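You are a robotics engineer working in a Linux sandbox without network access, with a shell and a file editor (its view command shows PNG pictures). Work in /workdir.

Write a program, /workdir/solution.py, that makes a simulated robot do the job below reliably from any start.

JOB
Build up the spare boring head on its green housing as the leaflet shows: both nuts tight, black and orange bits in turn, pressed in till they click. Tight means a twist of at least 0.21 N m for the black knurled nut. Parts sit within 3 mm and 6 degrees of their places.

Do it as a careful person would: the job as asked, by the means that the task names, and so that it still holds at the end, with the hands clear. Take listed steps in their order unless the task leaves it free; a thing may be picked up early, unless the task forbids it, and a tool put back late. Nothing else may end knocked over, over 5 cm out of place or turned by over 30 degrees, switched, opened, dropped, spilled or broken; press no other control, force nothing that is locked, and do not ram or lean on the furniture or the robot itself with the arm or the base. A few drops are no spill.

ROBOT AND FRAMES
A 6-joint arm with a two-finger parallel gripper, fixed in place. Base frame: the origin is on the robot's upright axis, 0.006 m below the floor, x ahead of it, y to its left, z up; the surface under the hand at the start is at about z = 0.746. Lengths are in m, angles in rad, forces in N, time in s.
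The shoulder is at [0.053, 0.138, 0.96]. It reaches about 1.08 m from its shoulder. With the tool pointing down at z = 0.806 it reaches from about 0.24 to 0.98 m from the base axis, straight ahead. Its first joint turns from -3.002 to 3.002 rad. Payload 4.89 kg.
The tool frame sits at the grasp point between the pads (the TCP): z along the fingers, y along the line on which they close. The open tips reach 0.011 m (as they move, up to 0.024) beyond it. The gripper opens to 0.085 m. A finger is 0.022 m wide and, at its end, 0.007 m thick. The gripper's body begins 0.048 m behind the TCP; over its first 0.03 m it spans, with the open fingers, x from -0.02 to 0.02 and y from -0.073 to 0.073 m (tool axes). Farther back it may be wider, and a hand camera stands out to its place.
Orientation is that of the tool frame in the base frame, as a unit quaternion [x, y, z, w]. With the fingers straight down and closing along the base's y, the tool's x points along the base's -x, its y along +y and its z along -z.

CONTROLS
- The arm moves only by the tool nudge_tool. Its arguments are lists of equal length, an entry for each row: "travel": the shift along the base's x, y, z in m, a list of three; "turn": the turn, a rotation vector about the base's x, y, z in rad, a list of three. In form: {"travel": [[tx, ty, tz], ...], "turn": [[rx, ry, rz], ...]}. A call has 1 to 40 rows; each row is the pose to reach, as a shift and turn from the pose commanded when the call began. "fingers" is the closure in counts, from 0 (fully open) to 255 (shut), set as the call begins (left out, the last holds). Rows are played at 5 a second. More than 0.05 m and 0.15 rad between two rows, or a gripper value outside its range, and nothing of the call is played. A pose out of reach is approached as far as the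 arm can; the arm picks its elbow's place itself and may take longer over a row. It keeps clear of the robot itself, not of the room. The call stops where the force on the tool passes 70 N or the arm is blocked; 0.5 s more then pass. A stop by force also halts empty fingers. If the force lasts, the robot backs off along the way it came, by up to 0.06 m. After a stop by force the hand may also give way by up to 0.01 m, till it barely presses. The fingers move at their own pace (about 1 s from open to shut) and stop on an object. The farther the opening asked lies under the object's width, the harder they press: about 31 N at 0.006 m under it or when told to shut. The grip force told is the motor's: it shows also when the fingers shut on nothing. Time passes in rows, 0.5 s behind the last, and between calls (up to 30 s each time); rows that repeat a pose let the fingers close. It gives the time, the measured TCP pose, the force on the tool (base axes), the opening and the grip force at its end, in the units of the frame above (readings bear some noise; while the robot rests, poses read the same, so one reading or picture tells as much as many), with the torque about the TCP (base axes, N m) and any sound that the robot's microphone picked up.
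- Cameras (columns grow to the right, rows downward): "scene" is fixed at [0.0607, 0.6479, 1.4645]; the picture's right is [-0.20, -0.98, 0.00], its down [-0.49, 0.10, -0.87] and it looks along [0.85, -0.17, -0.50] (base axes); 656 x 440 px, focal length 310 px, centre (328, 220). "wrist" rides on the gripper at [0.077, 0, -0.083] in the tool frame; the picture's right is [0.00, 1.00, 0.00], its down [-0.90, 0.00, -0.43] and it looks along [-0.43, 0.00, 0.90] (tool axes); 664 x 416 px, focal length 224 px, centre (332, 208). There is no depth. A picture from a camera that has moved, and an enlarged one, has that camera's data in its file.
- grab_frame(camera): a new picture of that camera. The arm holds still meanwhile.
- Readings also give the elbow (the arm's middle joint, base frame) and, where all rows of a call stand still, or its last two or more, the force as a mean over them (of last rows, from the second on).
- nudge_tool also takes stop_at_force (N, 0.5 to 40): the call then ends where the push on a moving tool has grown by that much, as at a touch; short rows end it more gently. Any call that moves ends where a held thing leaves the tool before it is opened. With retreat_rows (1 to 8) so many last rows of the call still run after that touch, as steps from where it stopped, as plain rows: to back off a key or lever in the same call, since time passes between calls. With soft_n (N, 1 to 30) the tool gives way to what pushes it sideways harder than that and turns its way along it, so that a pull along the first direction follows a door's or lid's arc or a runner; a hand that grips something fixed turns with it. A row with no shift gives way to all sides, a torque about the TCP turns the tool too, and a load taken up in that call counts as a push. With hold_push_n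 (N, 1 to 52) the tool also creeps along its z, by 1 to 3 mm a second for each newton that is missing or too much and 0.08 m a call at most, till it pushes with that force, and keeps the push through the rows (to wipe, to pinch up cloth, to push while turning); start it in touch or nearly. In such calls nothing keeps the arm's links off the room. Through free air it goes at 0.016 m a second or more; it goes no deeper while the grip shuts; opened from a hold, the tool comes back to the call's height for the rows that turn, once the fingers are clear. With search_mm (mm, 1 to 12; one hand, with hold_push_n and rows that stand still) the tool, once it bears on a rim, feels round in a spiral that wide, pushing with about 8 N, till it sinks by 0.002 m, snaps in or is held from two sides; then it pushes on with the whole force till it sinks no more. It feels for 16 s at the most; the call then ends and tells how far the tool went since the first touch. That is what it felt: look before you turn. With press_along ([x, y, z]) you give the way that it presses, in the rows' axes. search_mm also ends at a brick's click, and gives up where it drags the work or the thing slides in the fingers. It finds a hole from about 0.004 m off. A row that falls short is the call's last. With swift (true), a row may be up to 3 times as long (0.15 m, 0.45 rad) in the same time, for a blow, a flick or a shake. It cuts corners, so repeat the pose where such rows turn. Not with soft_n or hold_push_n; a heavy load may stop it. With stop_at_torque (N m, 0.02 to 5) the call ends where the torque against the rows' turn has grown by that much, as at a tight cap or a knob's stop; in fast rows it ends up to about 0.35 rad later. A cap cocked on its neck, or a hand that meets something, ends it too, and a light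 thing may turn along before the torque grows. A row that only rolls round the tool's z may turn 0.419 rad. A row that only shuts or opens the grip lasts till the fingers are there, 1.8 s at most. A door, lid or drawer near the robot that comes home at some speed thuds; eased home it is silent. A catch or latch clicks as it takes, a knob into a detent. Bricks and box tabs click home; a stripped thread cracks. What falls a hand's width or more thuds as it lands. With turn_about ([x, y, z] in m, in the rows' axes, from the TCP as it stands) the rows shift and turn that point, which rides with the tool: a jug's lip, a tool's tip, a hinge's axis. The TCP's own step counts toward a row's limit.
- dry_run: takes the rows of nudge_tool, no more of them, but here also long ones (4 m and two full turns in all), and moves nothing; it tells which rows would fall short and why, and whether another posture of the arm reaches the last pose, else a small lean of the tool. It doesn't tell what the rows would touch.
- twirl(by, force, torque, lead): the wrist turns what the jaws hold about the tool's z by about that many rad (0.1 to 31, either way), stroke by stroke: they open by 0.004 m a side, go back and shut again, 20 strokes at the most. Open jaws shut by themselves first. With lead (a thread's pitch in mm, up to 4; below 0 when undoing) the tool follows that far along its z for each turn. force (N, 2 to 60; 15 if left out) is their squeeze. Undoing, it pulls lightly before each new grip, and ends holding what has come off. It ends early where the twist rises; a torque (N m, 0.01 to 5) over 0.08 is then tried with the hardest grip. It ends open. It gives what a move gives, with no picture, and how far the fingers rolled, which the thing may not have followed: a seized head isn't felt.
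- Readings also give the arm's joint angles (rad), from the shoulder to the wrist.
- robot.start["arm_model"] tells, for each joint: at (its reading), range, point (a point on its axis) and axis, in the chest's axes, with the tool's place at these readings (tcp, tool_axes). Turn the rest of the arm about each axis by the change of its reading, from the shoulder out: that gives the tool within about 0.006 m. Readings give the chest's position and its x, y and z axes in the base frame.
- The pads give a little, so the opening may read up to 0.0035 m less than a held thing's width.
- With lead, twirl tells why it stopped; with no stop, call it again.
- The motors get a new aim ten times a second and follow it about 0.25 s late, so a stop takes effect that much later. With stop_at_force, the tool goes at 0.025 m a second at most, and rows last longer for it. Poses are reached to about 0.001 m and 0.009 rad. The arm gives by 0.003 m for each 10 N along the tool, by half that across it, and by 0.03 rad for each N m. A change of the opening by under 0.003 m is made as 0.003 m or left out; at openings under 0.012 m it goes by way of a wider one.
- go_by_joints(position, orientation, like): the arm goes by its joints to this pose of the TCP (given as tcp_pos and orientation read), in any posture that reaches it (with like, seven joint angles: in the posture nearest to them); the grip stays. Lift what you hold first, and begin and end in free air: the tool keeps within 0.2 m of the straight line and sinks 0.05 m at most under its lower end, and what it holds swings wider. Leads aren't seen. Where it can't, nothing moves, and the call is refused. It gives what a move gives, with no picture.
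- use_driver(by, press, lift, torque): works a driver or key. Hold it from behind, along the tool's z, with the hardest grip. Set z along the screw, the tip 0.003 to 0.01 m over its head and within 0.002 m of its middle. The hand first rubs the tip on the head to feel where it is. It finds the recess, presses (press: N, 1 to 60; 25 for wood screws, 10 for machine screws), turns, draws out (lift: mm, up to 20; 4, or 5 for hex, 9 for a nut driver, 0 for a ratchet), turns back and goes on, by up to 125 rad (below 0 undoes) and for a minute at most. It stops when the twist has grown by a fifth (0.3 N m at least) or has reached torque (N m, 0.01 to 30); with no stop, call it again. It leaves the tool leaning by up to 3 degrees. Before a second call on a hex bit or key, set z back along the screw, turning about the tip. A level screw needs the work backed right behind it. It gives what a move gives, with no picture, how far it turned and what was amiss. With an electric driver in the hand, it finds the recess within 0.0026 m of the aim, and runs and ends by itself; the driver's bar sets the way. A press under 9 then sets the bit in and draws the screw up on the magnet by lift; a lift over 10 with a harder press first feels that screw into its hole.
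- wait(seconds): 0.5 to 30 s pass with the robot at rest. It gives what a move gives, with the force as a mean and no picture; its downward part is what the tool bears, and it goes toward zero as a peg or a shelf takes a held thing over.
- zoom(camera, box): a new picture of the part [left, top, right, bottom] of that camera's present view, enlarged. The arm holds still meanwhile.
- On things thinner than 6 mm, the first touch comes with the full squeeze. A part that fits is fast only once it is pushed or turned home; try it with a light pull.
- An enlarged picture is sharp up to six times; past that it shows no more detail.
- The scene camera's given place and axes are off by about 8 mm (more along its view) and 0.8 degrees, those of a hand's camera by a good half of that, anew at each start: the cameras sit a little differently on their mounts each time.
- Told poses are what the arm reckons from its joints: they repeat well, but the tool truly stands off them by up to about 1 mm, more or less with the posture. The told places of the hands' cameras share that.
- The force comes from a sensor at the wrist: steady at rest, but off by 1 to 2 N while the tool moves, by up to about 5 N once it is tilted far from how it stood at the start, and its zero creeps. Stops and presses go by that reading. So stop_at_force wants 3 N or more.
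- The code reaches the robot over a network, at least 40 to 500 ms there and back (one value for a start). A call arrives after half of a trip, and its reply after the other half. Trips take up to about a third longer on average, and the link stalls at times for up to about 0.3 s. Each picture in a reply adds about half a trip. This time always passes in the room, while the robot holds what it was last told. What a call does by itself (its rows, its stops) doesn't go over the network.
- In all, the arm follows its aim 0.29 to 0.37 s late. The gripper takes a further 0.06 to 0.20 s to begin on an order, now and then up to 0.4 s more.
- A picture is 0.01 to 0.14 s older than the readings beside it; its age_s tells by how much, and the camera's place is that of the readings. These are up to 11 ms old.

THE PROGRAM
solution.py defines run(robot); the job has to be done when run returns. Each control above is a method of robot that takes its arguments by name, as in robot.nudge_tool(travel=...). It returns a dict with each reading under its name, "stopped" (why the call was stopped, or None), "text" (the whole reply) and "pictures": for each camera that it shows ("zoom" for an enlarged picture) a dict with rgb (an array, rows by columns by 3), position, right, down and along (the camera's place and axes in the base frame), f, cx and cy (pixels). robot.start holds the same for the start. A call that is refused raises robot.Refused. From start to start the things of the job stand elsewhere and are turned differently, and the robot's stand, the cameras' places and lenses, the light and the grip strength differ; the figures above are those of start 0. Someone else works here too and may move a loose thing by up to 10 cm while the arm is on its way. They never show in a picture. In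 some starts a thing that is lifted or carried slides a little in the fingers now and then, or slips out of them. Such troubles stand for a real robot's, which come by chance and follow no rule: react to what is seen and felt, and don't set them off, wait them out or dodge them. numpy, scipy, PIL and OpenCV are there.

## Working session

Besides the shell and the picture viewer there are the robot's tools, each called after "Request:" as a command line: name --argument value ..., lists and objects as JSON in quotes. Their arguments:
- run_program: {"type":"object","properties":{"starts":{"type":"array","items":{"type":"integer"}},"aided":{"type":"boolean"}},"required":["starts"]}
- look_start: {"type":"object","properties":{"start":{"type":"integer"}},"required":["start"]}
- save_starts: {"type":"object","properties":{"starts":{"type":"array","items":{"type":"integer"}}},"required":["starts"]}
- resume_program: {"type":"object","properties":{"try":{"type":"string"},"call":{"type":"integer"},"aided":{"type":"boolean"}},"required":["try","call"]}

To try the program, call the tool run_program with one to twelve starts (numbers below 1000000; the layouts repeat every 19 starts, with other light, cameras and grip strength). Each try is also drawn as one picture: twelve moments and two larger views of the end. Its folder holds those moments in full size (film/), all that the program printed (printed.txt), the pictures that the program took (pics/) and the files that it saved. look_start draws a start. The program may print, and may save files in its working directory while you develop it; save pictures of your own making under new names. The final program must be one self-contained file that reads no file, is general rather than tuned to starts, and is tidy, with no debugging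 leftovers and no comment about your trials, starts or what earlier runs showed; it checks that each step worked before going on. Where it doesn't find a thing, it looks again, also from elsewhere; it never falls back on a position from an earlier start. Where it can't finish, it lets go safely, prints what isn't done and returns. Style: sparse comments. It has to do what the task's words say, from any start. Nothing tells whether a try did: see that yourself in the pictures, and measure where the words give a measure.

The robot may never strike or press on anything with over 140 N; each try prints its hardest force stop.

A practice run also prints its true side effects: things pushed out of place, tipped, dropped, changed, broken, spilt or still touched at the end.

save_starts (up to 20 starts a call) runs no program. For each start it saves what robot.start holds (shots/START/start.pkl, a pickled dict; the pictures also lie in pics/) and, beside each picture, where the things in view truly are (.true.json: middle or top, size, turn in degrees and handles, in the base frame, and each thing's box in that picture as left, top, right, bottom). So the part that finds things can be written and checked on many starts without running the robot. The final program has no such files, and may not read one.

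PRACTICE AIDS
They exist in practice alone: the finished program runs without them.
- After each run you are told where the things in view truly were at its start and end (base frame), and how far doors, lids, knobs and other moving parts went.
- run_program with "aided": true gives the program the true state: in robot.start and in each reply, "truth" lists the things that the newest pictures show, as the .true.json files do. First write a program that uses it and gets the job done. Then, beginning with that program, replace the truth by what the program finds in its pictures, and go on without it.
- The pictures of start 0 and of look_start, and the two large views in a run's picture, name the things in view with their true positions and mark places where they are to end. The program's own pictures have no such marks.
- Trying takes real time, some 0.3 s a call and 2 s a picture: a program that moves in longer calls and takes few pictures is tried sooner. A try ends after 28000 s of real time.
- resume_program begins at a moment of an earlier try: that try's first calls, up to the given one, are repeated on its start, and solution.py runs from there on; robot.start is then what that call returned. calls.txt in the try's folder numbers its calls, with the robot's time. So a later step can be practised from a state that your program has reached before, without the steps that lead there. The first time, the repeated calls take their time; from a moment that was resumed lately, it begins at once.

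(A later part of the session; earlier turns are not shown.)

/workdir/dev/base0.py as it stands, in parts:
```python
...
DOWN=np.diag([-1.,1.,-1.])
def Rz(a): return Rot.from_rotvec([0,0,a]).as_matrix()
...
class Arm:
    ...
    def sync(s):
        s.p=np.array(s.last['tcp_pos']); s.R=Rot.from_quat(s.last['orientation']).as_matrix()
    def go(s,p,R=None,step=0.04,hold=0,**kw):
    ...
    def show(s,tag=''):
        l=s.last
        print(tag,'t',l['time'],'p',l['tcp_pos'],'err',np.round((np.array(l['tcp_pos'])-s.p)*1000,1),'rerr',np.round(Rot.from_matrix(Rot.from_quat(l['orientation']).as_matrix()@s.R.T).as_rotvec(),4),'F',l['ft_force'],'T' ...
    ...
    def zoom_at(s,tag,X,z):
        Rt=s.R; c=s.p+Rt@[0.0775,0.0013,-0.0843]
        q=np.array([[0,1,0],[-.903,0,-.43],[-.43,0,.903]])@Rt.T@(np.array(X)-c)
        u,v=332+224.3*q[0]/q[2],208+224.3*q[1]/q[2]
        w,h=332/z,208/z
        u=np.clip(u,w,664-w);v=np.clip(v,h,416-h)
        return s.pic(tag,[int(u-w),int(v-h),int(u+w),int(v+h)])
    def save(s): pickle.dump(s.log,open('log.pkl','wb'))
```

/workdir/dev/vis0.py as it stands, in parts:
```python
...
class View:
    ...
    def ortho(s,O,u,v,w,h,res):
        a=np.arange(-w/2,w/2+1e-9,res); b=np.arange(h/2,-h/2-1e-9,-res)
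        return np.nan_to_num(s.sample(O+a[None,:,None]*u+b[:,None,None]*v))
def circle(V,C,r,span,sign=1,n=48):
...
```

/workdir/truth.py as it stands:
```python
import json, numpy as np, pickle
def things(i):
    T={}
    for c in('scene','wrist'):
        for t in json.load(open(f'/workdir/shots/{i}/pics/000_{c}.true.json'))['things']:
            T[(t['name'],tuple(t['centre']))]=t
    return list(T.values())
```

View /workdir/a.png

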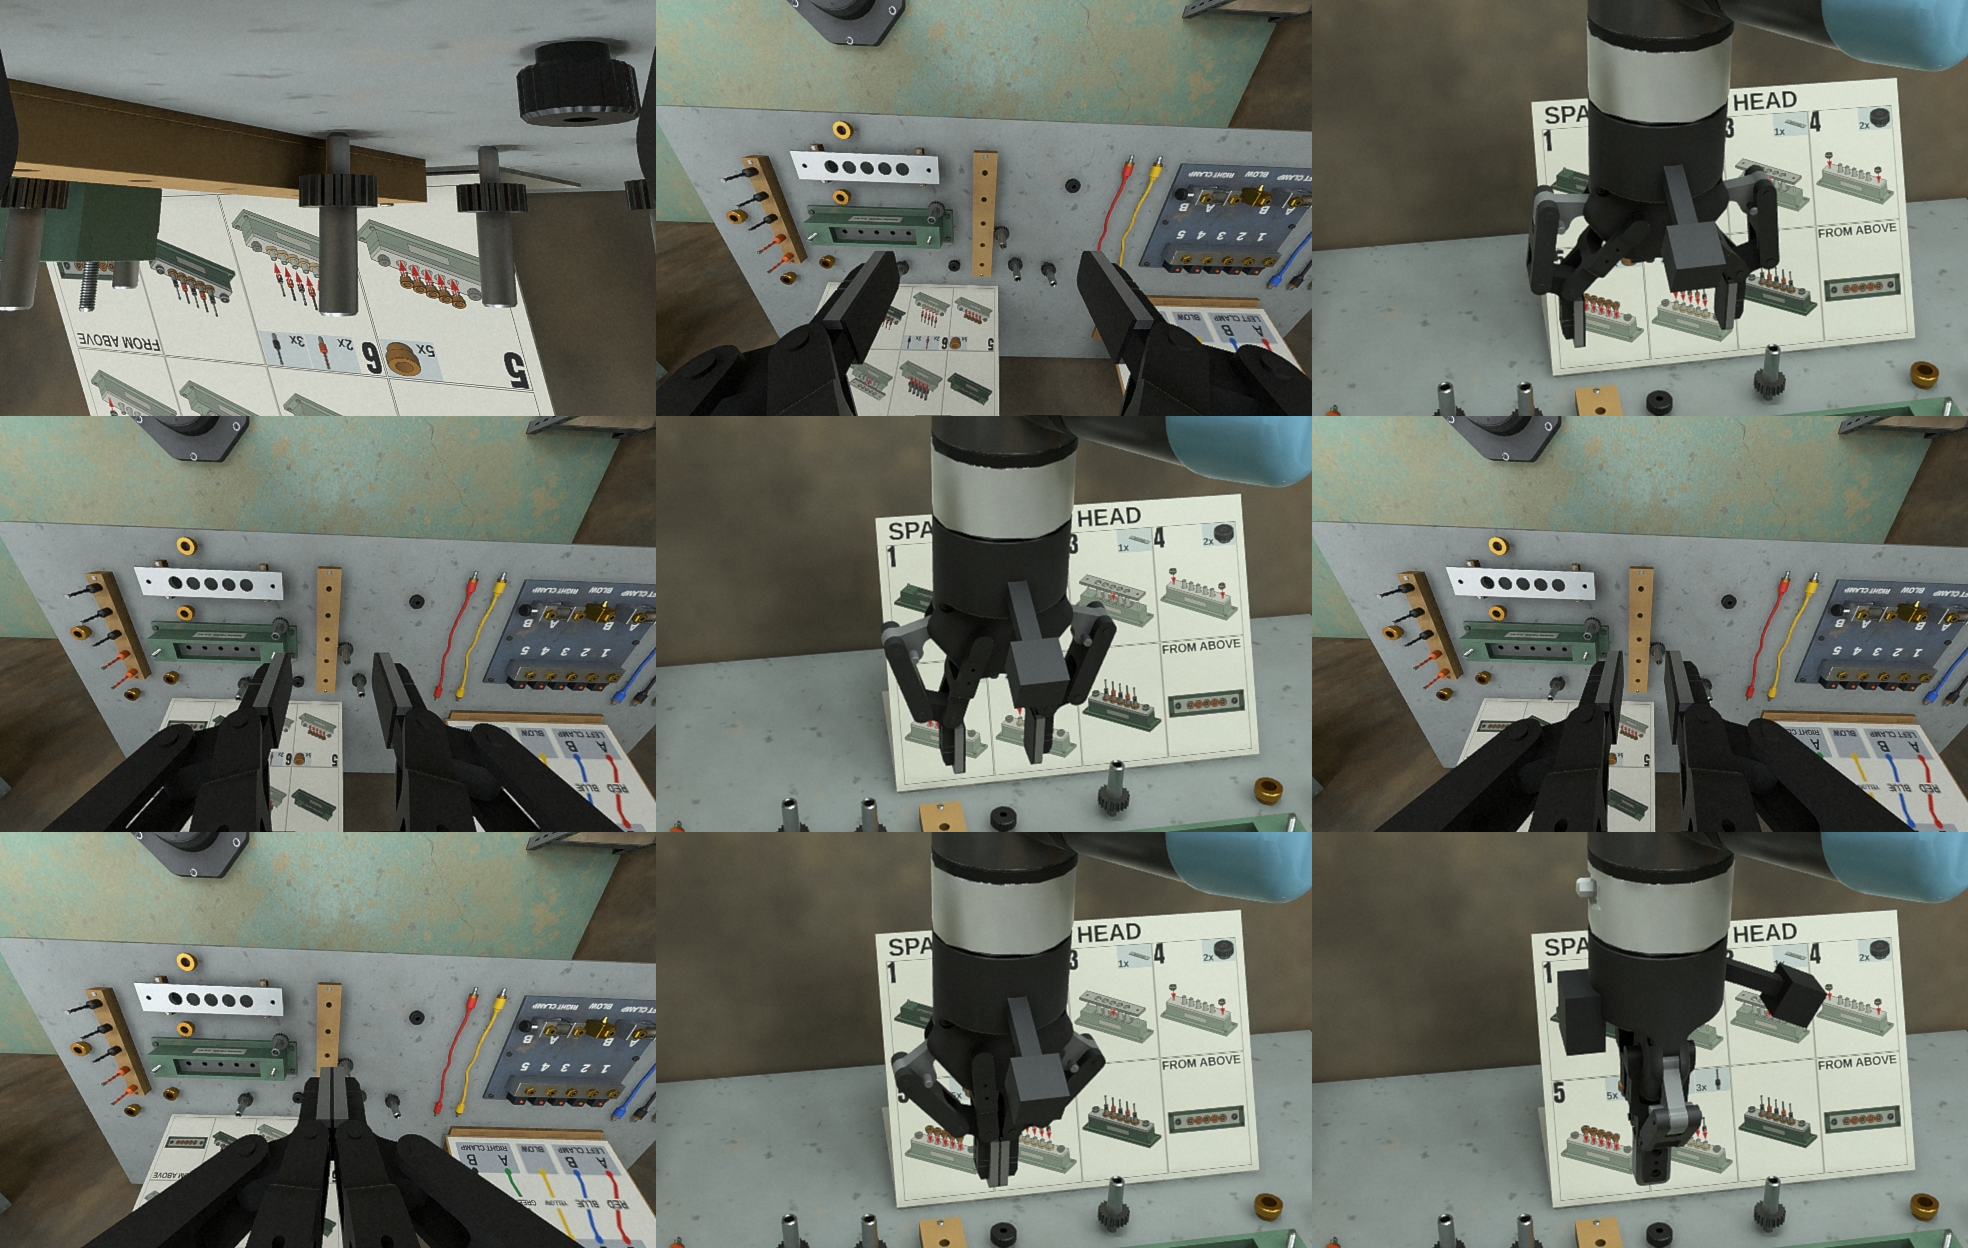

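View /workdir/b.png

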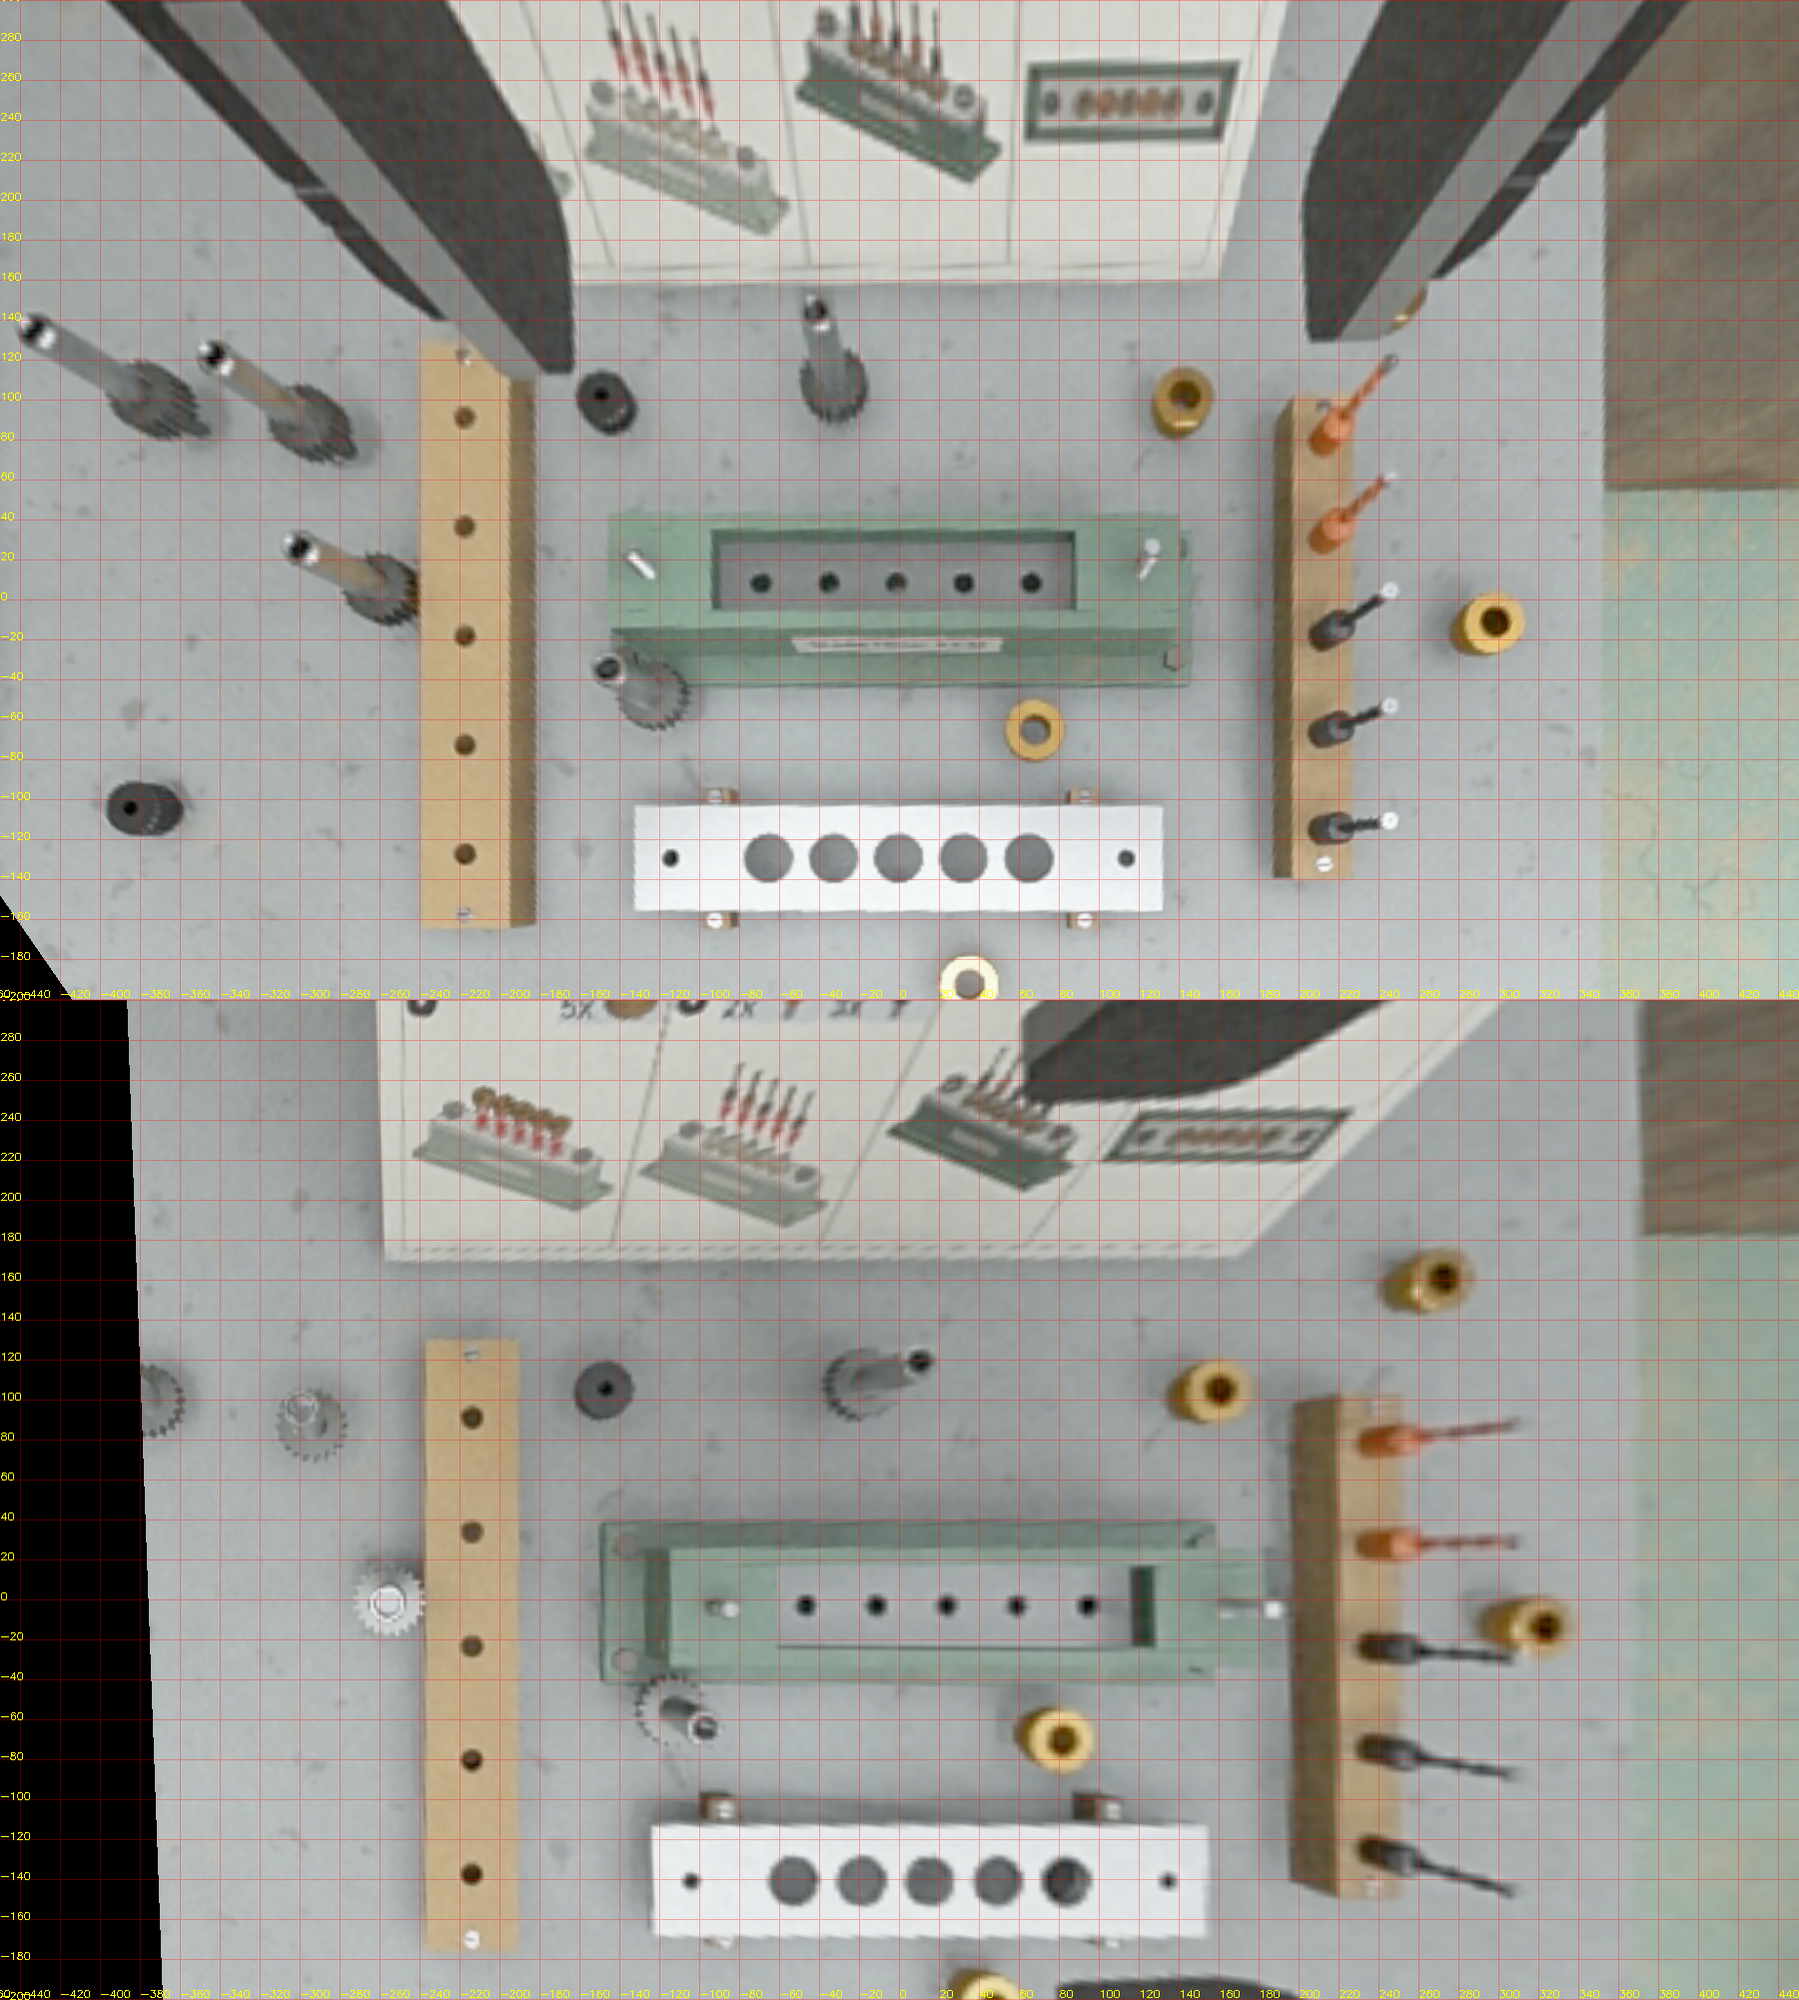

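```bash
cd /workdir && python3 -c "
import numpy as np; print(repr(np.load('dev/ba0.npz')['corr']))"; cat > dev/exp1.py <<'E'
CORR=np.array([-1.08,1.49,14.55,-2.49,-1.69,5.21,-.86,.53])/1000
y=np.radians(-92.54); u=np.array([np.cos(y),np.sin(y),0]); v=np.cross(Z,u); zt=.7455
H=np.array([0.6734,0.32486,zt])
def tip(w): return .024-(.05715-np.sqrt(.05715**2-(w/2-.005)**2))*.93
def cnt(w): return int(round(np.clip((0.0852-w)/0.0852*255,0,255)))
def RR(a): return Rz(y+np.pi/2+a)@DOWN
def extra(r): 
    print('    ',{k:x for k,x in r.items() if k not in ('text','pictures','truth','time','tcp_pos','orientation','ft_force','ft_torque','width','grasp_force','joint angles','elbow','chest position','chest axes','stopped',"joints allow a turn about the tool's z of")})
def over(a,X,R,z,**kw):
    if a.p[2]<z-.005: a.go(np.r_[a.p[:2],z])
    a.go(np.r_[X[:2],z],R,**kw)
def settle(a,p):
    a.go(p,hold=2)
    e=np.array(a.last['tcp_pos'])-p
    a.go(p-e,hold=2); e2=np.array(a.last['tcp_pos'])-p; print('settle',(e*1000).round(1),(e2*1000).round(1))
def find(a,X,R,r,sign):
    over(a,X-R@[.03,0,0],R,zt+.17,fingers=0); a.go(np.r_[a.p[:2],zt+.13],hold=2)
    o=circle(View(a.zoom_at('find',X,4),CORR),X,r,.002,sign); print('found',(o[0]-X)*1000,o[1:]); return o[0]
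def pick(a,X,R,w,ztip,tag):
    a.go(np.r_[X[:2],zt+.13],R,fingers=cnt(w+.012),hold=3)
    a.go(np.r_[X[:2],zt+ztip+tip(w)],step=.02,hold=1); a.show('at '+tag)
    a.go(a.p,fingers=255,hold=3); a.show('grip'); a.zoom_at('grip '+tag,a.p-.015*Z,3)
    a.go(np.r_[a.p[:2],zt+.17],step=.02,hold=2); a.show('lift'); extra(a.last); a.zoom_at('lift '+tag,a.p-.015*Z,3)
def place(a,X,R,w,ztip,above,tag,F=10):
    over(a,X,R,zt+.17)
    p=np.r_[X[:2],zt+ztip+tip(w)]
    settle(a,p+above*Z); a.zoom_at('over '+tag,a.p-.015*Z,3)
    a.go(a.p-(above+.006)*Z,step=.005,stop_at_force=F); a.show('down'); extra(a.last); print('   height over seat',(a.last['tcp_pos'][2]-p[2])*1000)
    return p
def release(a,w,tag):
    a.go(a.p,fingers=cnt(w+.012),hold=2); a.show('open'); extra(a.last); a.sync()
    a.go(np.r_[a.p[:2],zt+.19]); a.sync(); a.zoom_at('done '+tag,np.r_[a.p[:2],zt+.07],3)
def run(robot):
    a=Arm(robot); T=robot.start['truth']
    try:
        R=RR(0)
        for w in (.085,.052,.03,.016,0):
            over(a,[.55,.64],R,zt+.12,fingers=cnt(w),hold=5); a.go([.55,.64,zt+.03]); a.go([.55,.64,zt+.005],step=.001,stop_at_force=4); a.show('touch')
            print('tip',w,a.last['tcp_pos'][2]-zt,tip(w))
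        R=RR(-np.pi/2)
        for k,X in enumerate([[.627,.448],[.777,.353],[.684,.579]]):
            X=find(a,np.r_[X,zt+.07],R,.0055,1)
            pick(a,X,R if k else RR(0),.016,.045,'sp'); place(a,H+(2-k)*.032*u,R,.016,.067,.02,'sp'); release(a,.016,'sp')
        pick(a,[.5436,.3306],R,.052,.0172,'cover'); place(a,H,R,.052,.0552,.042,'cover'); release(a,.052,'cover')
        for k,X in enumerate([[.583,.717],[.781,.472]]):
            X=find(a,np.r_[X,zt+.017],R,.0137,1)
            pick(a,X,R,.028,.005,'nut'); p=place(a,H+(1-2*k)*.112*u,R,.028,.069,.014,'nut',5)
            for i in range(4):
                a.last=robot.twirl(by=20,lead=1.5,torque=0.3); a.sync(); a.show('twirl'); extra(a.last); print('   height',(a.p[2]-p[2])*1000,[t for t in a.last['truth'] if 'nut' in t['name']]); a.zoom_at('twirl',a.p-.015*Z,3)
                if a.last['stopped'] or a.p[2]<p[2]+.001: break
            release(a,.028,'nut')
        for k,X in enumerate([[.478,.298],[.65,.027],[.769,.179]]):
            X=find(a,np.r_[X,zt+.018],R,.0083,1)
            pick(a,X,R,.03,.010,'bush'); p=place(a,H+(2-k)*.032*u,R,.03,.066,.04,'bush'); 
            a.go(a.p-.008*Z,step=.002,stop_at_force=15); a.show('press'); extra(a.last); print('   height',(a.last['tcp_pos'][2]-p[2])*1000)
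            release(a,.03,'bush')
        for k,X in enumerate([[.549,.12],[.693,.114],[.597,.118]]):
            X=H+.21*u+(-.02+[-2,1,-1][k]*.048)*v
            over(a,X,RR(0),zt+.19)
            pick(a,X,RR(0),.016,.026,'bit'); a.go(a.p+.03*Z); p=place(a,H+(2-k)*.032*u,R,.016,.095,.022,'bit',6) if 0 else None
            over(a,H+(2-k)*.032*u,R,zt+.21); p=np.r_[a.p[:2],zt+.095+tip(.016)]
            settle(a,p+.022*Z); a.zoom_at('over bit',a.p-.015*Z,3)
            a.go(a.p-.025*Z,step=.005,stop_at_force=5); a.show('down'); extra(a.last); print('   height',(a.last['tcp_pos'][2]-p[2])*1000)
            for i in range(12):
                a.go(a.p-.0015*Z,hold=2); a.show('press'); extra(a.last); print('   height',(a.last['tcp_pos'][2]-p[2])*1000)
                if 'click' in a.last['text'] or a.last['ft_force'][2]>48: break
            release(a,.016,'bit')
    finally: a.save()
E
cat dev/base0.py dev/vis0.py dev/exp1.py > solution.py
```

```text
array([-0.00108249,  0.00149073,  0.01454711, -0.00249   , -0.00169275,
        0.00520879, -0.00085951,  0.0005311 ])
```

Request:
run_program --starts '[0]' --aided true

```text
start 0: the program ran to its end; ended at 708 s after 274 calls; force stops 0; side effects: none; picture: runs/007_start0/film.png
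truly, at the start (base frame, m): geared spindle middle [0.768, 0.612, 0.781], turned -112.0 degrees; geared spindle middle [0.777, 0.353, 0.781], turned -75.0 degrees; geared spindle middle [0.627, 0.448, 0.781], turned -87.0 degrees; geared spindle middle [0.782, 0.689, 0.781], turned -92.0 degrees; geared spindle middle [0.684, 0.579, 0.781], turned 43.0 degrees; head cover middle [0.543, 0.33, 0.767], turned -92.0 degrees; bronze bush middle [0.819, 0.07, 0.755], turned 64.0 degrees; bronze bush middle [0.478, 0.298, 0.755], turned -97.0 degrees; bronze bush middle [0.65, 0.027, 0.755], turned 51.0 degrees; bronze bush middle [0.605, 0.26, 0.755], turned 92.0 degrees; bronze bush middle [0.769, 0.179, 0.755], turned -158.0 degrees; black knurled nut middle [0.583, 0.717, 0.754], turned 152.0 degrees; black knurled nut middle [0.781, 0.472, 0.754], turned -73.0 degrees; black boring bit middle [0.549, 0.12, 0.788], turned -92.0 degrees; orange boring bit middle [0.693, 0.114, 0.788], turned -92.0 degrees; black boring bit middle [0.597, 0.118, 0.788], turned -92.0 degrees
truly, at the end (base frame, m): geared spindle middle [0.768, 0.612, 0.781], turned -112.0 degrees; geared spindle middle [0.672, 0.293, 0.801], turned -103.0 degrees; geared spindle middle [0.671, 0.261, 0.801], turned -177.0 degrees; geared spindle middle [0.782, 0.689, 0.781], turned -92.0 degrees; geared spindle middle [0.673, 0.325, 0.801], turned 43.0 degrees; head cover middle [0.673, 0.325, 0.803], turned -92.0 degrees; bronze bush middle [0.819, 0.07, 0.755], turned 64.0 degrees; bronze bush middle [0.671, 0.261, 0.816], turned -97.0 degrees; bronze bush middle [0.672, 0.293, 0.808], turned 25.0 degrees; bronze bush middle [0.605, 0.26, 0.755], turned 92.0 degrees; bronze bush middle [0.673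, 0.324, 0.808], turned -160.0 degrees; black knurled nut middle [0.669, 0.213, 0.816], turned 144.0 degrees; black knurled nut middle [0.677, 0.437, 0.816], turned -123.0 degrees; black boring bit middle [0.671, 0.261, 0.855], turned 178.0 degrees; orange boring bit middle [0.672, 0.293, 0.855], turned 161.0 degrees; black boring bit middle [0.673, 0.325, 0.855], turned 178.0 degrees
rce': [1.1, 4.15, 3.23]}
   height 1.4732788623756932
press t 692.5 p [0.6733, 0.3253, 0.8657] err [-0.1 -0.1  3.7] rerr [ 0.0014 -0.0014 -0.    ] F [-0.1, 3.3, 7.0] T [-0.27, 0.1, 0.0] w 0.0159 31.1 None
     {'mean force': [-0.11, 3.49, 6.84]}
   height 1.2732788623757152
press t 693.8 p [0.6732, 0.3254, 0.8652] err [-0.2  0.   4.7] rerr [-0.0001 -0.0028 -0.0014] F [-1.0, 2.5, 8.2] T [-0.28, 0.08, 0.01] w 0.0159 30.9 None
     {'mean force': [-0.8, 2.78, 8.32]}
   height 0.7732788623756592
press t 695.1 p [0.6734, 0.3256, 0.8635] err [0.  0.2 4.5] rerr [-0.0001 -0.0028 -0.0014] F [-0.7, 2.3, 8.3] T [-0.27, 0.12, 0.0] w 0.0159 30.9 None
     {'mean force': [-0.79, 2.4, 8.2], 'heard': 'snap'}
   height -0.9267211376242646
press t 696.4 p [0.6735, 0.3253, 0.8622] err [ 0.1 -0.1  4.7] rerr [-0.0001 -0.0028 -0.0014] F [-0.8, 2.1, 8.9] T [-0.25, 0.14, -0.01] w 0.0159 30.8 None
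     {'mean force': [-0.85, 2.2, 8.97]}
   height -2.2267211376243434
press t 697.7 p [0.6735, 0.3252, 0.8623] err [ 0.1 -0.2  6.3] rerr [ 0.0028 -0.0029 -0.0014] F [-0.5, 4.2, 11.5] T [-0.23, 0.15, -0.01] w 0.0159 30.8 None
     {'mean force': [-0.62, 4.13, 11.59]}
   height -2.1267211376243544
press t 699.0 p [0.6735, 0.3253, 0.8622] err [ 0.1 -0.1  7.7] rerr [-0.0001 -0.0028 -0.0014] F [-2.6, 1.9, 16.0] T [-0.28, 0.18, -0.01] w 0.0159 31.1 None
     {'mean force': [-2.51, 1.96, 15.6]}
   height -2.2267211376243434
press t 700.3 p [0.6735, 0.3253, 0.8622] err [ 0.1 -0.1  9.2] rerr [ 0.0013 -0.0043 -0.0014] F [-2.5, 3.7, 17.7] T [-0.24, 0.14, -0.01] w 0.0159 30.9 None
     {'mean force': [-2.38, 3.73, 17.69]}
   height -2.2267211376243434
press t 701.5 p [0.6735, 0.3253, 0.8622] err [ 0.1 -0.1 10.7] rerr [ 0.0013 -0.0043 -0.0014] F [-3.4, 3.3, 21.8] T [-0.21, 0.18, 0.0] w 0.0159 31.0 None
     {'mean force': [-3.41, 3.5, 21.47]}
   height -2.2267211376243434
press t 702.8 p [0.6735, 0.3253, 0.8621] err [ 0.1 -0.1 12.1] rerr [ 0.0027 -0.0057 -0.    ] F [-4.2, 3.2, 23.8] T [-0.23, 0.16, 0.0] w 0.0159 30.5 None
     {'mean force': [-4.14, 3.21, 23.73]}
   height -2.3267211376243324
press t 704.1 p [0.6735, 0.3252, 0.8609] err [ 0.1 -0.2 12.4] rerr [ 0.0027 -0.0057 -0.    ] F [-4.7, 2.9, 24.7] T [-0.22, 0.15, 0.0] w 0.0159 30.9 None
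     {'mean force': [-4.56, 2.92, 24.5]}
   height -3.5267211376243113
open t 706.6 p [0.6735, 0.3252, 0.8609] err [ 0.1 -0.2 12.4] rerr [ 0.0027 -0.0057 -0.    ] F [0.3, 1.5, 0.4] T [-0.21, 0.03, -0.01] w 0.0276 0.1 None
     {'mean force': [0.38, 1.66, 0.53]}
```

```bash
cd /workdir; grep -v "^ *{'mean force': [^:]*}$" runs/007_start0/printed.txt | grep -v "^at \|^lift\|^open" | sed 's/rerr \[[^]]*\]//; s/ p \[[^]]*\]//; s/np.float64//g' | cut -c1-330 | head -150
```

```text
STOP stopped in row 24: the force on the tool changed by as much as was asked; the commanded pose now lies on the row's line, as far along as the tool got
touch t 10.9 err [0. 0. 0.]  F [0.2, -0.1, 0.6] T [0.02, 0.05, 0.01] w 0.0852 0.3 stopped in row 24: the force on the tool changed by as much as was asked; the commanded pose now lies on the row's line, as far along as the tool got
tip 0.085 0.011199999999999988 0.010957902374748725
STOP stopped in row 13: the force on the tool changed by as much as was asked; the commanded pose now lies on the row's line, as far along as the tool got
touch t 19.0 err [0. 0. 0.]  F [0.2, -0.1, 0.5] T [-0.01, 0.02, 0.01] w 0.0525 0.1 stopped in row 13: the force on the tool changed by as much as was asked; the commanded pose now lies on the row's line, as far along as the tool got
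tip 0.052 0.021099999999999897 0.020281749733847516
STOP stopped in row 10: the force on the tool changed by as much as was asked; the commanded pose now lies on the row's line, as far along as the tool got
touch t 26.1 err [0. 0. 0.]  F [0.1, 0.6, 0.9] T [-0.07, 0.03, 0.0] w 0.0303 0.0 stopped in row 10: the force on the tool changed by as much as was asked; the commanded pose now lies on the row's line, as far along as the tool got
tip 0.03 0.0240999999999999 0.023180026562448473
STOP stopped in row 7: the force on the tool changed by as much as was asked; the commanded pose now lies on the row's line, as far along as the tool got
touch t 32.6 err [0. 0. 0.]  F [-0.1, 0.9, 1.8] T [-0.11, 0.0, 0.02] w 0.0165 0.1 stopped in row 7: the force on the tool changed by as much as was asked; the commanded pose now lies on the row's line, as far along as the tool got
tip 0.016 0.024799999999999933 0.023926721137624337
STOP stopped in row 10: the force on the tool changed by as much as was asked; the commanded pose now lies on the row's line, as far along as the tool got
touch t 39.5 err [0. 0. 0.]  F [0.6, 0.6, 0.7] T [-0.08, 0.08, 0.0] w 0.0 23.0 stopped in row 10: the force on the tool changed by as much as was asked; the commanded pose now lies on the row's line, as far along as the tool got
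tip 0 0.024399999999999977 0.02379619718352947
found [ 0.9191888  -0.01547626  0.        ] ((0.005941451572925018), 3e-05)
grip t 53.0 err [0.1 1.1 0.4]  F [-0.2, 0.7, 0.7] T [-0.11, -0.03, 0.01] w 0.0159 30.7 None
settle [ 0.2  0.9 -0. ] [-0.3 -0.  -0.2]
STOP stopped in row 6: the force on the tool changed by as much as was asked; the commanded pose now lies on the row's line, as far along as the tool got
down t 63.7 err [0. 0. 0.]  F [-0.1, 0.8, 0.8] T [-0.1, -0.04, 0.01] w 0.0159 30.7 stopped in row 6: the force on the tool changed by as much as was asked; the commanded pose now lies on the row's line, as far along as the tool got
     {'stopped in row 6': "the force on the tool changed by as much as was asked; the commanded pose now lies on the row's line, as far along as the tool got"}
   height over seat -1.7267211376242875
found [0.8046737  0.03052154 0.        ] ((0.005961983480296741), (3.442530761365876e-05))
grip t 75.4 err [ 0.7 -0.  -0. ]  F [0.1, 0.9, 0.5] T [-0.1, 0.07, 0.0] w 0.0147 30.6 None
settle [ 0.5 -0.3 -0.5] [-0.5  0.   0.3]
down t 84.2 err [ 0.5 -0.1  3. ]  F [-1.5, 0.5, 7.1] T [-0.13, 0.08, 0.0] w 0.0147 30.6 None
     {}
   height over seat -2.4267211376243214
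found [0.57958146 0.00141316 0.        ] ((0.005945024190720549), 3e-05)
grip t 98.4 err [0.2 0.3 0.7]  F [0.2, 1.2, 0.5] T [-0.16, -0.03, 0.01] w 0.0159 31.0 None
settle [ 0.4  0.2 -0. ] [0.4 0.2 0.1]
STOP stopped in row 6: the force on the tool changed by as much as was asked; the commanded pose now lies on the row's line, as far along as the tool got
down t 108.1 err [0. 0. 0.]  F [0.2, 1.4, 0.9] T [-0.15, 0.0, 0.01] w 0.0159 30.3 stopped in row 6: the force on the tool changed by as much as was asked; the commanded pose now lies on the row's line, as far along as the tool got
     {'stopped in row 6': "the force on the tool changed by as much as was asked; the commanded pose now lies on the row's line, as far along as the tool got"}
   height over seat -1.4267211376243205
grip t 117.0 err [ 0.2 -0.1 -0.3]  F [-0.5, 0.3, 1.1] T [0.18, 0.04, 0.07] w 0.0519 30.4 None
settle [ 0.7 -0.3 -0.8] [-0.3 -0.1  0.3]
down t 126.8 err [0.4 0.1 3. ]  F [-0.3, 0.2, 4.7] T [-0.08, 0.04, 0.08] w 0.0519 30.7 None
     {}
   height over seat -2.18174973384766
found [0.22552646 0.48276901 0.        ] ((0.013680999249008978), (0.00014596804803218913))
grip t 142.1 err [-0.4 -0.1 -0.2]  F [0.4, 1.0, 0.1] T [-0.14, 0.06, 0.01] w 0.0279 30.6 None
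settle [ 0.1 -0.2  0.1] [ 0.1 -0.2  0.2]
STOP stopped in row 4: the force on the tool changed by as much as was asked; the commanded pose now lies on the row's line, as far along as the tool got
down t 152.7 err [0. 0. 0.]  F [0.5, 0.8, 0.6] T [-0.08, 0.04, 0.0] w 0.0279 30.6 stopped in row 4: the force on the tool changed by as much as was asked; the commanded pose now lies on the row's line, as far along as the tool got
     {'stopped in row 4': "the force on the tool changed by as much as was asked; the commanded pose now lies on the row's line, as far along as the tool got"}
   height over seat 5.563192735628664
twirl t 214.8 err [0. 0. 0.]  F [-0.1, 1.2, 1.0] T [-0.17, 0.0, -0.01] w 0.042 0.0 None
     {'mean force': [-0.23, 1.45, 1.07], 'fingers rolled': 16.581, 'strokes': 6}
   height 3.463192735628673 [{'name': 'black knurled nut', 'centre': [0.669, 0.213, 0.821], 'size': [0.028, 0.028, 0.017], 'yaw': -77.0, 'tilt': 0, 'foot_top_z': [0.812, 0.829]}, {'name': 'black knurled nut', 'centre': [0.781, 0.472, 0.754], 'size': [0.028, 0.028, 0.017], 'yaw': -73.0, 'tilt': 0, 'foot_top_z': [0.746, 0.763]}]
twirl t 278.5 err [0. 0. 0.]  F [0.0, 1.7, 1.2] T [-0.25, 0.0, 0.0] w 0.0417 0.1 None
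     {'mean force': [0.15, 1.58, 1.16], 'fingers rolled': 15.708, 'strokes': 6}
   height 1.4631927356286711 [{'name': 'black knurled nut', 'centre': [0.669, 0.213, 0.817], 'size': [0.028, 0.028, 0.017], 'yaw': 108.0, 'tilt': 0, 'foot_top_z': [0.809, 0.826]}, {'name': 'black knurled nut', 'centre': [0.781, 0.472, 0.754], 'size': [0.028, 0.028, 0.017], 'yaw': -73.0, 'tilt': 0, 'foot_top_z': [0.746, 0.763]}]
twirl t 315.0 err [0. 0. 0.]  F [-0.4, 1.8, 0.9] T [-0.26, -0.06, 0.0] w 0.0417 0.1 the twist at the wrist rose to the torque asked for
     {'mean force': [-0.29, 1.77, 1.05], 'fingers rolled': 5.341, 'strokes': 4}
   height 0.9631927356286152 [{'name': 'black knurled nut', 'centre': [0.669, 0.213, 0.816], 'size': [0.028, 0.028, 0.017], 'yaw': 144.0, 'tilt': 0, 'foot_top_z': [0.808, 0.825]}, {'name': 'black knurled nut', 'centre': [0.781, 0.472, 0.754], 'size': [0.028, 0.028, 0.017], 'yaw': -73.0, 'tilt': 0, 'foot_top_z': [0.746, 0.763]}]
found [ 0.78896418 -0.04277214  0.        ] ((0.013691190495721255), (0.00018987828996969727))
grip t 327.1 err [0.5 0.2 0.2]  F [-0.1, 1.8, 1.7] T [-0.25, -0.04, 0.02] w 0.0273 30.8 None
settle [ 0.6 -0.2  0.3] [-0.1 -0.1 -0.4]
STOP stopped in row 4: the force on the tool changed by as much as was asked; the commanded pose now lies on the row's line, as far along as the tool got
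down t 335.7 err [0. 0. 0.]  F [0.1, 1.7, 1.0] T [-0.29, -0.01, 0.01] w 0.0273 31.0 stopped in row 4: the force on the tool changed by as much as was asked; the commanded pose now lies on the row's line, as far along as the tool got
     {'stopped in row 4': "the force on the tool changed by as much as was asked; the commanded pose now lies on the row's line, as far along as the tool got"}
   height over seat 9.863192735628633
twirl t 398.1 err [0. 0. 0.]  F [0.2, 1.8, 0.5] T [-0.26, 0.02, -0.01] w 0.0417 0.1 None
     {'mean force': [0.56, 1.75, 0.67], 'fingers rolled': 16.232, 'strokes': 6}
   height 8.26319273562859 [{'name': 'black knurled nut', 'centre': [0.669, 0.213, 0.816], 'size': [0.028, 0.028, 0.017], 'yaw': 144.0, 'tilt': 0, 'foot_top_z': [0.808, 0.825]}, {'name': 'black knurled nut', 'centre': [0.677, 0.437, 0.821], 'size': [0.028, 0.028, 0.017], 'yaw': 70.0, 'tilt': 0, 'foot_top_z': [0.812, 0.829]}]
twirl t 460.4 err [0. 0. 0.]  F [0.6, 1.4, 1.0] T [-0.2, 0.08, 0.02] w 0.0411 0.0 None
     {'mean force': [0.63, 1.5, 1.08], 'fingers rolled': 15.708, 'strokes': 6}
   height 6.563192735628665 [{'name': 'black knurled nut', 'centre': [0.669, 0.213, 0.816], 'size': [0.028, 0.028, 0.017], 'yaw': 144.0, 'tilt': 0, 'foot_top_z': [0.808, 0.825]}, {'name': 'black knurled nut', 'centre': [0.677, 0.437, 0.818], 'size': [0.028, 0.028, 0.017], 'yaw': -109.0, 'tilt': 0, 'foot_top_z': [0.809, 0.826]}]
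twirl t 506.5 err [0. 0. 0.]  F [-0.3, 2.4, 1.0] T [-0.35, -0.04, 0.0] w 0.0411 0.1 the twist at the wrist rose to the torque asked for
     {'mean force': [-0.1, 2.48, 1.08], 'fingers rolled': 6.318, 'strokes': 5}
   height 5.663192735628653 [{'name': 'black knurled nut', 'centre': [0.669, 0.213, 0.816], 'size': [0.028, 0.028, 0.017], 'yaw': 144.0, 'tilt': 0, 'foot_top_z': [0.808, 0.825]}, {'name': 'black knurled nut', 'centre': [0.677, 0.437, 0.816], 'size': [0.028, 0.028, 0.017], 'yaw': -123.0, 'tilt': 0, 'foot_top_z': [0.808, 0.825]}]
found [ 0.77191591 -0.56942777  0.        ] ((0.00826666677010675), (3.2955974248158735e-05))
grip t 520.3 err [-0.2 -0.1  0.4]  F [0.4, 2.3, 1.0] T [-0.33, 0.05, 0.02] w 0.03 31.3 None
settle [-0.6 -0.5  0.3] [0.9 0.2 0.3]
STOP stopped in row 10: the force on the tool changed by as much as was asked; the commanded pose now lies on the row's line, as far along as the tool got
down t 530.2 err [0. 0. 0.]  F [0.0, 2.6, 1.7] T [-0.39, 0.01, -0.01] w 0.03 30.6 stopped in row 10: the force on the tool changed by as much as was asked; the commanded pose now lies on the row's line, as far along as the tool got
     {'stopped in row 10': "the force on the tool changed by as much as was asked; the commanded pose now lies on the row's line, as far along as the tool got"}
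   height over seat 4.8199734375514725
STOP stopped in row 5: the force on the tool changed by as much as was asked; the commanded pose now lies on the row's line, as far along as the tool got
press t 532.0 err [0. 0. 0.]  F [0.1, 2.6, 1.7] T [-0.37, -0.01, 0.0] w 0.03 30.8 stopped in row 5: the force on the tool changed by as much as was asked; the commanded pose now lies on the row's line, as far along as the tool got
     {'stopped in row 5': "the force on the tool changed by as much as was asked; the commanded pose now lies on the row's line, as far along as the tool got"}
   height 4.7199734375514835
found [1.07008278 0.3254881  0.        ] ((0.008261961634829878), (4.017701435528494e-05))
grip t 544.3 err [ 0.2  0.4 -0.1]  F [-0.3, 2.1, 0.8] T [-0.29, -0.08, 0.0] w 0.0297 30.7 None
settle [-0.1  0.4 -0.5] [ 0.6 -0.7  0.5]
down t 556.4 err [-0.3  0.4  2.3]  F [-1.6, 2.1, 7.9] T [-0.35, 0.08, 0.03] w 0.0297 31.0 None
     {}
   height over seat -3.1800265624485347
STOP stopped in row 5: the force on the tool changed by as much as was asked; the commanded pose now lies on the row's line, as far along as the tool got
press t 558.3 err [0. 0. 0.]  F [0.1, 2.5, 2.6] T [-0.33, 0.0, 0.01] w 0.0297 30.5 stopped in row 5: the force on the tool changed by as much as was asked; the commanded pose now lies on the row's line, as far along as the tool got
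     {'stopped in row 5': "the force on the tool changed by as much as was asked; the commanded pose now lies on the row's line, as far along as the tool got"}
   height -3.1800265624485347
found [ 0.96227179 -0.23074889  0.        ] ((0.008247638746737408), (3.446719398774908e-05))
grip t 570.1 err [ 0.8 -0.9 -0.5]  F [-0.3, 2.2, 1.2] T [-0.31, -0.05, 0.0] w 0.0297 30.8 None
settle [ 0.5 -0.4 -0.6] [ 0.5 -0.4 -0.5]
STOP stopped in row 10: the force on the tool changed by as much as was asked; the commanded pose now lies on the row's line, as far along as the tool got
down t 580.2 err [0. 0. 0.]  F [-0.6, 1.1, 1.1] T [-0.29, -0.03, -0.01] w 0.0297 30.7 stopped in row 10: the force on the tool changed by as much as was asked; the commanded pose now lies on the row's line, as far along as the tool got
     {'stopped in row 10': "the force on the tool changed by as much as was asked; the commanded pose now lies on the row's line, as far along as the tool got"}
   height over seat 4.0199734375514495
STOP stopped in row 5: the force on the tool changed by as much as was asked; the commanded pose now lies on the row's line, as far along as the tool got
press t 582.0 err [0. 0. 0.]  F [-0.5, 1.9, 0.2] T [-0.28, -0.08, -0.02] w 0.0297 30.9 stopped in row 5: the force on the tool changed by as much as was asked; the commanded pose now lies on the row's line, as far along as the tool got
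     {'stopped in row 5': "the force on the tool changed by as much as was asked; the commanded pose now lies on the row's line, as far along as the tool got"}
   height 4.1199734375514385
grip t 593.6 err [ 0.4  0.4 -0.6]  F [-0.6, 2.1, 0.8] T [-0.33, -0.1, 0.01] w 0.0159 30.5 None
settle [ 0.3 -0.  -0.8] [-0.6  0.3  0.1]
STOP stopped in row 6: the force on the tool changed by as much as was asked; the commanded pose now lies on the row's line, as far along as the tool got
down t 606.1 err [0. 0. 0.]  F [0.1, 2.4, -0.8] T [-0.28, 0.02, -0.01] w 0.0159 30.9 stopped in row 6: the force on the tool changed by as much as was asked; the commanded pose now lies on the row's line, as far along as the tool got
     {'stopped in row 6': "the force on the tool changed by as much as was asked; the commanded pose now lies on the row's line, as far along as the tool got"}
   height 2.473278862375694
press t 607.4 err [0.1 0.2 0.2]  F [-0.2, 2.6, 0.3] T [-0.35, -0.05, 0.0] w 0.0159 31.0 None
   height 1.1732788623757262
press t 608.7 err [ 0.  -0.2  1.8]  F [0.2, 4.7, 3.6] T [-0.22, -0.02, 0.01] w 0.0159 31.1 None
   height 1.2732788623757152
press t 610.0 err [0.  0.1 3.2]  F [-0.6, 3.7, 7.9] T [-0.26, 0.08, 0.0] w 0.0159 30.9 None
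   height 1.1732788623757262
press t 611.3 err [0.  0.  4.2]  F [-0.9, 3.0, 8.7] T [-0.27, 0.1, 0.01] w 0.0159 31.0 None
   height 0.6732788623756703
press t 612.6 err [0.  0.1 3.8]  F [-1.0, 2.8, 9.0] T [-0.26, 0.09, 0.0] w 0.0159 30.9 None
     {'mean force': [-0.8, 2.91, 8.91], 'heard': 'snap'}
   height -1.2267211376243425
press t 613.9 err [0.  0.1 3.9]  F [-0.7, 2.2, 10.0] T [-0.18, 0.14, 0.0] w 0.0159 30.6 None
   height -2.6267211376242994
press t 615.2 err [0.  0.1 5.4]  F [-1.4, 2.0, 12.7] T [-0.17, 0.17, -0.01] w 0.0159 30.4 None
   height -2.6267211376242994
press t 616.5 err [0.  0.1 6.9]  F [-2.0, 2.0, 14.8] T [-0.18, 0.18, 0.0] w 0.0159 30.6 None
   height -2.6267211376242994
press t 617.8 err [0.  0.1 8.4]  F [-2.8, 1.5, 19.1] T [-0.16, 0.25, 0.0] w 0.0159 31.2 None
   height -2.6267211376242994
press t 619.0 err [0.  0.1 9.8]  F [-2.6, 4.2, 20.8] T [-0.19, 0.21, -0.01] w 0.0159 30.9 None
   height -2.7267211376242884
press t 620.3 err [ 0.   0.1 11.1]  F [-4.2, 1.4, 24.9] T [-0.2, 0.26, -0.01] w 0.0159 30.9 None
   height -2.9267211376242663
press t 621.6 err [ 0.   0.  11.7]  F [-4.4, 1.2, 25.2] T [-0.17, 0.23, 0.0] w 0.0159 30.6 None
   height -3.8267211376242782
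grip t 634.7 err [ 0.2  0.4 -0.3]  F [0.4, 1.8, 0.8] T [-0.25, 0.05, 0.0] w 0.0159 31.4 None
settle [0.3 0.3 0.1] [0.3 0.3 0.2]
STOP stopped in row 6: the force on the tool changed by as much as was asked; the commanded pose now lies on the row's line, as far along as the tool got
down t 647.2 err [0. 0. 0.]  F [0.1, 1.7, 0.2] T [-0.11, -0.02, 0.0] w 0.0156 31.1 stopped in row 6: the force on the tool changed by as much as was asked; the commanded pose now lies on the row's line, as far along as the tool got
     {'stopped in row 6': "the force on the tool changed by as much as was asked; the commanded pose now lies on the row's line, as far along as the tool got"}
   height 3.073278862375739
press t 648.5 err [0.  0.1 1.5]  F [-0.3, 1.3, 4.2] T [-0.16, -0.01, 0.01] w 0.0156 30.3 None
   height 3.073278862375739
press t 649.8 err [0. 0. 3.]  F [-0.7, 1.0, 6.2] T [-0.12, 0.02, 0.01] w 0.0156 30.8 None
   height 3.073278862375739
press t 651.1 err [0.1 0.  4.3]  F [-1.7, 0.6, 10.2] T [-0.13, 0.04, 0.02] w 0.0156 30.7 None
   height 2.87327886237565
press t 652.4 err [0.5 0.  5.2]  F [-1.7, 0.6, 10.4] T [-0.07, 0.06, 0.01] w 0.0156 30.5 None
   height 2.273278862375716
press t 653.7 err [0.4 0.1 5. ]  F [-1.4, 0.3, 11.0] T [-0.04, 0.12, 0.01] w 0.0156 30.2 None
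```

```bash
cd /workdir && cat > dev/geo3.py <<'E'
import sys; sys.path.insert(0,'.')
from vis0 import *
from truth import things
ims=[]
for i in range(20):
    d=pickle.load(open(f'shots/{i}/start.pkl','rb'))
    cov=[t for t in things(i) if 'cover' in t['name']][0]
    y=np.radians(cov['yaw']);u=np.array([np.cos(y),np.sin(y),0]);v=np.cross(Z,u)
    H=np.array(cov['centre'])+.13*v-.021*Z
    im=View(d['pictures']['scene']).ortho(H+.1*v,u,v,1.198,.798,.0025).astype(np.uint8).copy()
    cv2.line(im,(240-102,160-28),(240+66,160-28),(255,0,0),1)
    cv2.putText(im,str(i),(5,20),0,.7,(255,255,0),2)
    ims.append(im)
cv2.imwrite('a.png',np.vstack([np.hstack(ims[i:i+4]) for i in range(0,20,4)])[...,::-1])
E
python3 dev/geo3.py; python3 - <<'E'
import pickle,cv2,numpy as np
L=pickle.load(open('/workdir/runs/007_start0/log.pkl','rb'))
print([(i,l['tag']) for i,l in enumerate(L)])
ims=[]
for i in (0,1,3,14,15,17,18,19,21,22,26,35,37,38,39,49,51,52,53,61):
    im=cv2.resize(L[i]['pic']['rgb'],(480,300),interpolation=cv2.INTER_AREA); cv2.putText(im,L[i]['tag'],(5,20),0,.7,(255,255,0),2); ims.append(im)
cv2.imwrite('/workdir/b.png',np.vstack([np.hstack(ims[i:i+4]) for i in range(0,20,4)])[...,::-1])
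E
```

```text
[(0, 'find'), (1, 'grip sp'), (2, 'lift sp'), (3, 'over sp'), (4, 'done sp'), (5, 'find'), (6, 'grip sp'), (7, 'lift sp'), (8, 'over sp'), (9, 'done sp'), (10, 'find'), (11, 'grip sp'), (12, 'lift sp'), (13, 'over sp'), (14, 'done sp'), (15, 'grip cover'), (16, 'lift cover'), (17, 'over cover'), (18, 'done cover'), (19, 'find'), (20, 'grip nut'), (21, 'lift nut'), (22, 'over nut'), (23, 'twirl'), (24, 'twirl'), (25, 'twirl'), (26, 'done nut'), (27, 'find'), (28, 'grip nut'), (29, 'lift nut'), (30, 'over nut'), (31, 'twirl'), (32, 'twirl'), (33, 'twirl'), (34, 'done nut'), (35, 'find'), (36, 'grip bush'), (37, 'lift bush'), (38, 'over bush'), (39, 'done bush'), (40, 'find'), (41, 'grip bush'), (42, 'lift bush'), (43, 'over bush'), (44, 'done bush'), (45, 'find'), (46, 'grip bush'), (47, 'lift bush'), (48, 'over bush'), (49, 'done bush'), (50, 'grip bit'), (51, 'lift bit'), (52, 'over bit'), (53, 'done bit'), (54, 'grip bit'), (55, 'lift bit'), (56, 'over bit'), (57, 'done bit'), (58, 'grip bit'), (59, 'lift bit'), (60, 'over bit'), (61, 'done bit')]
```

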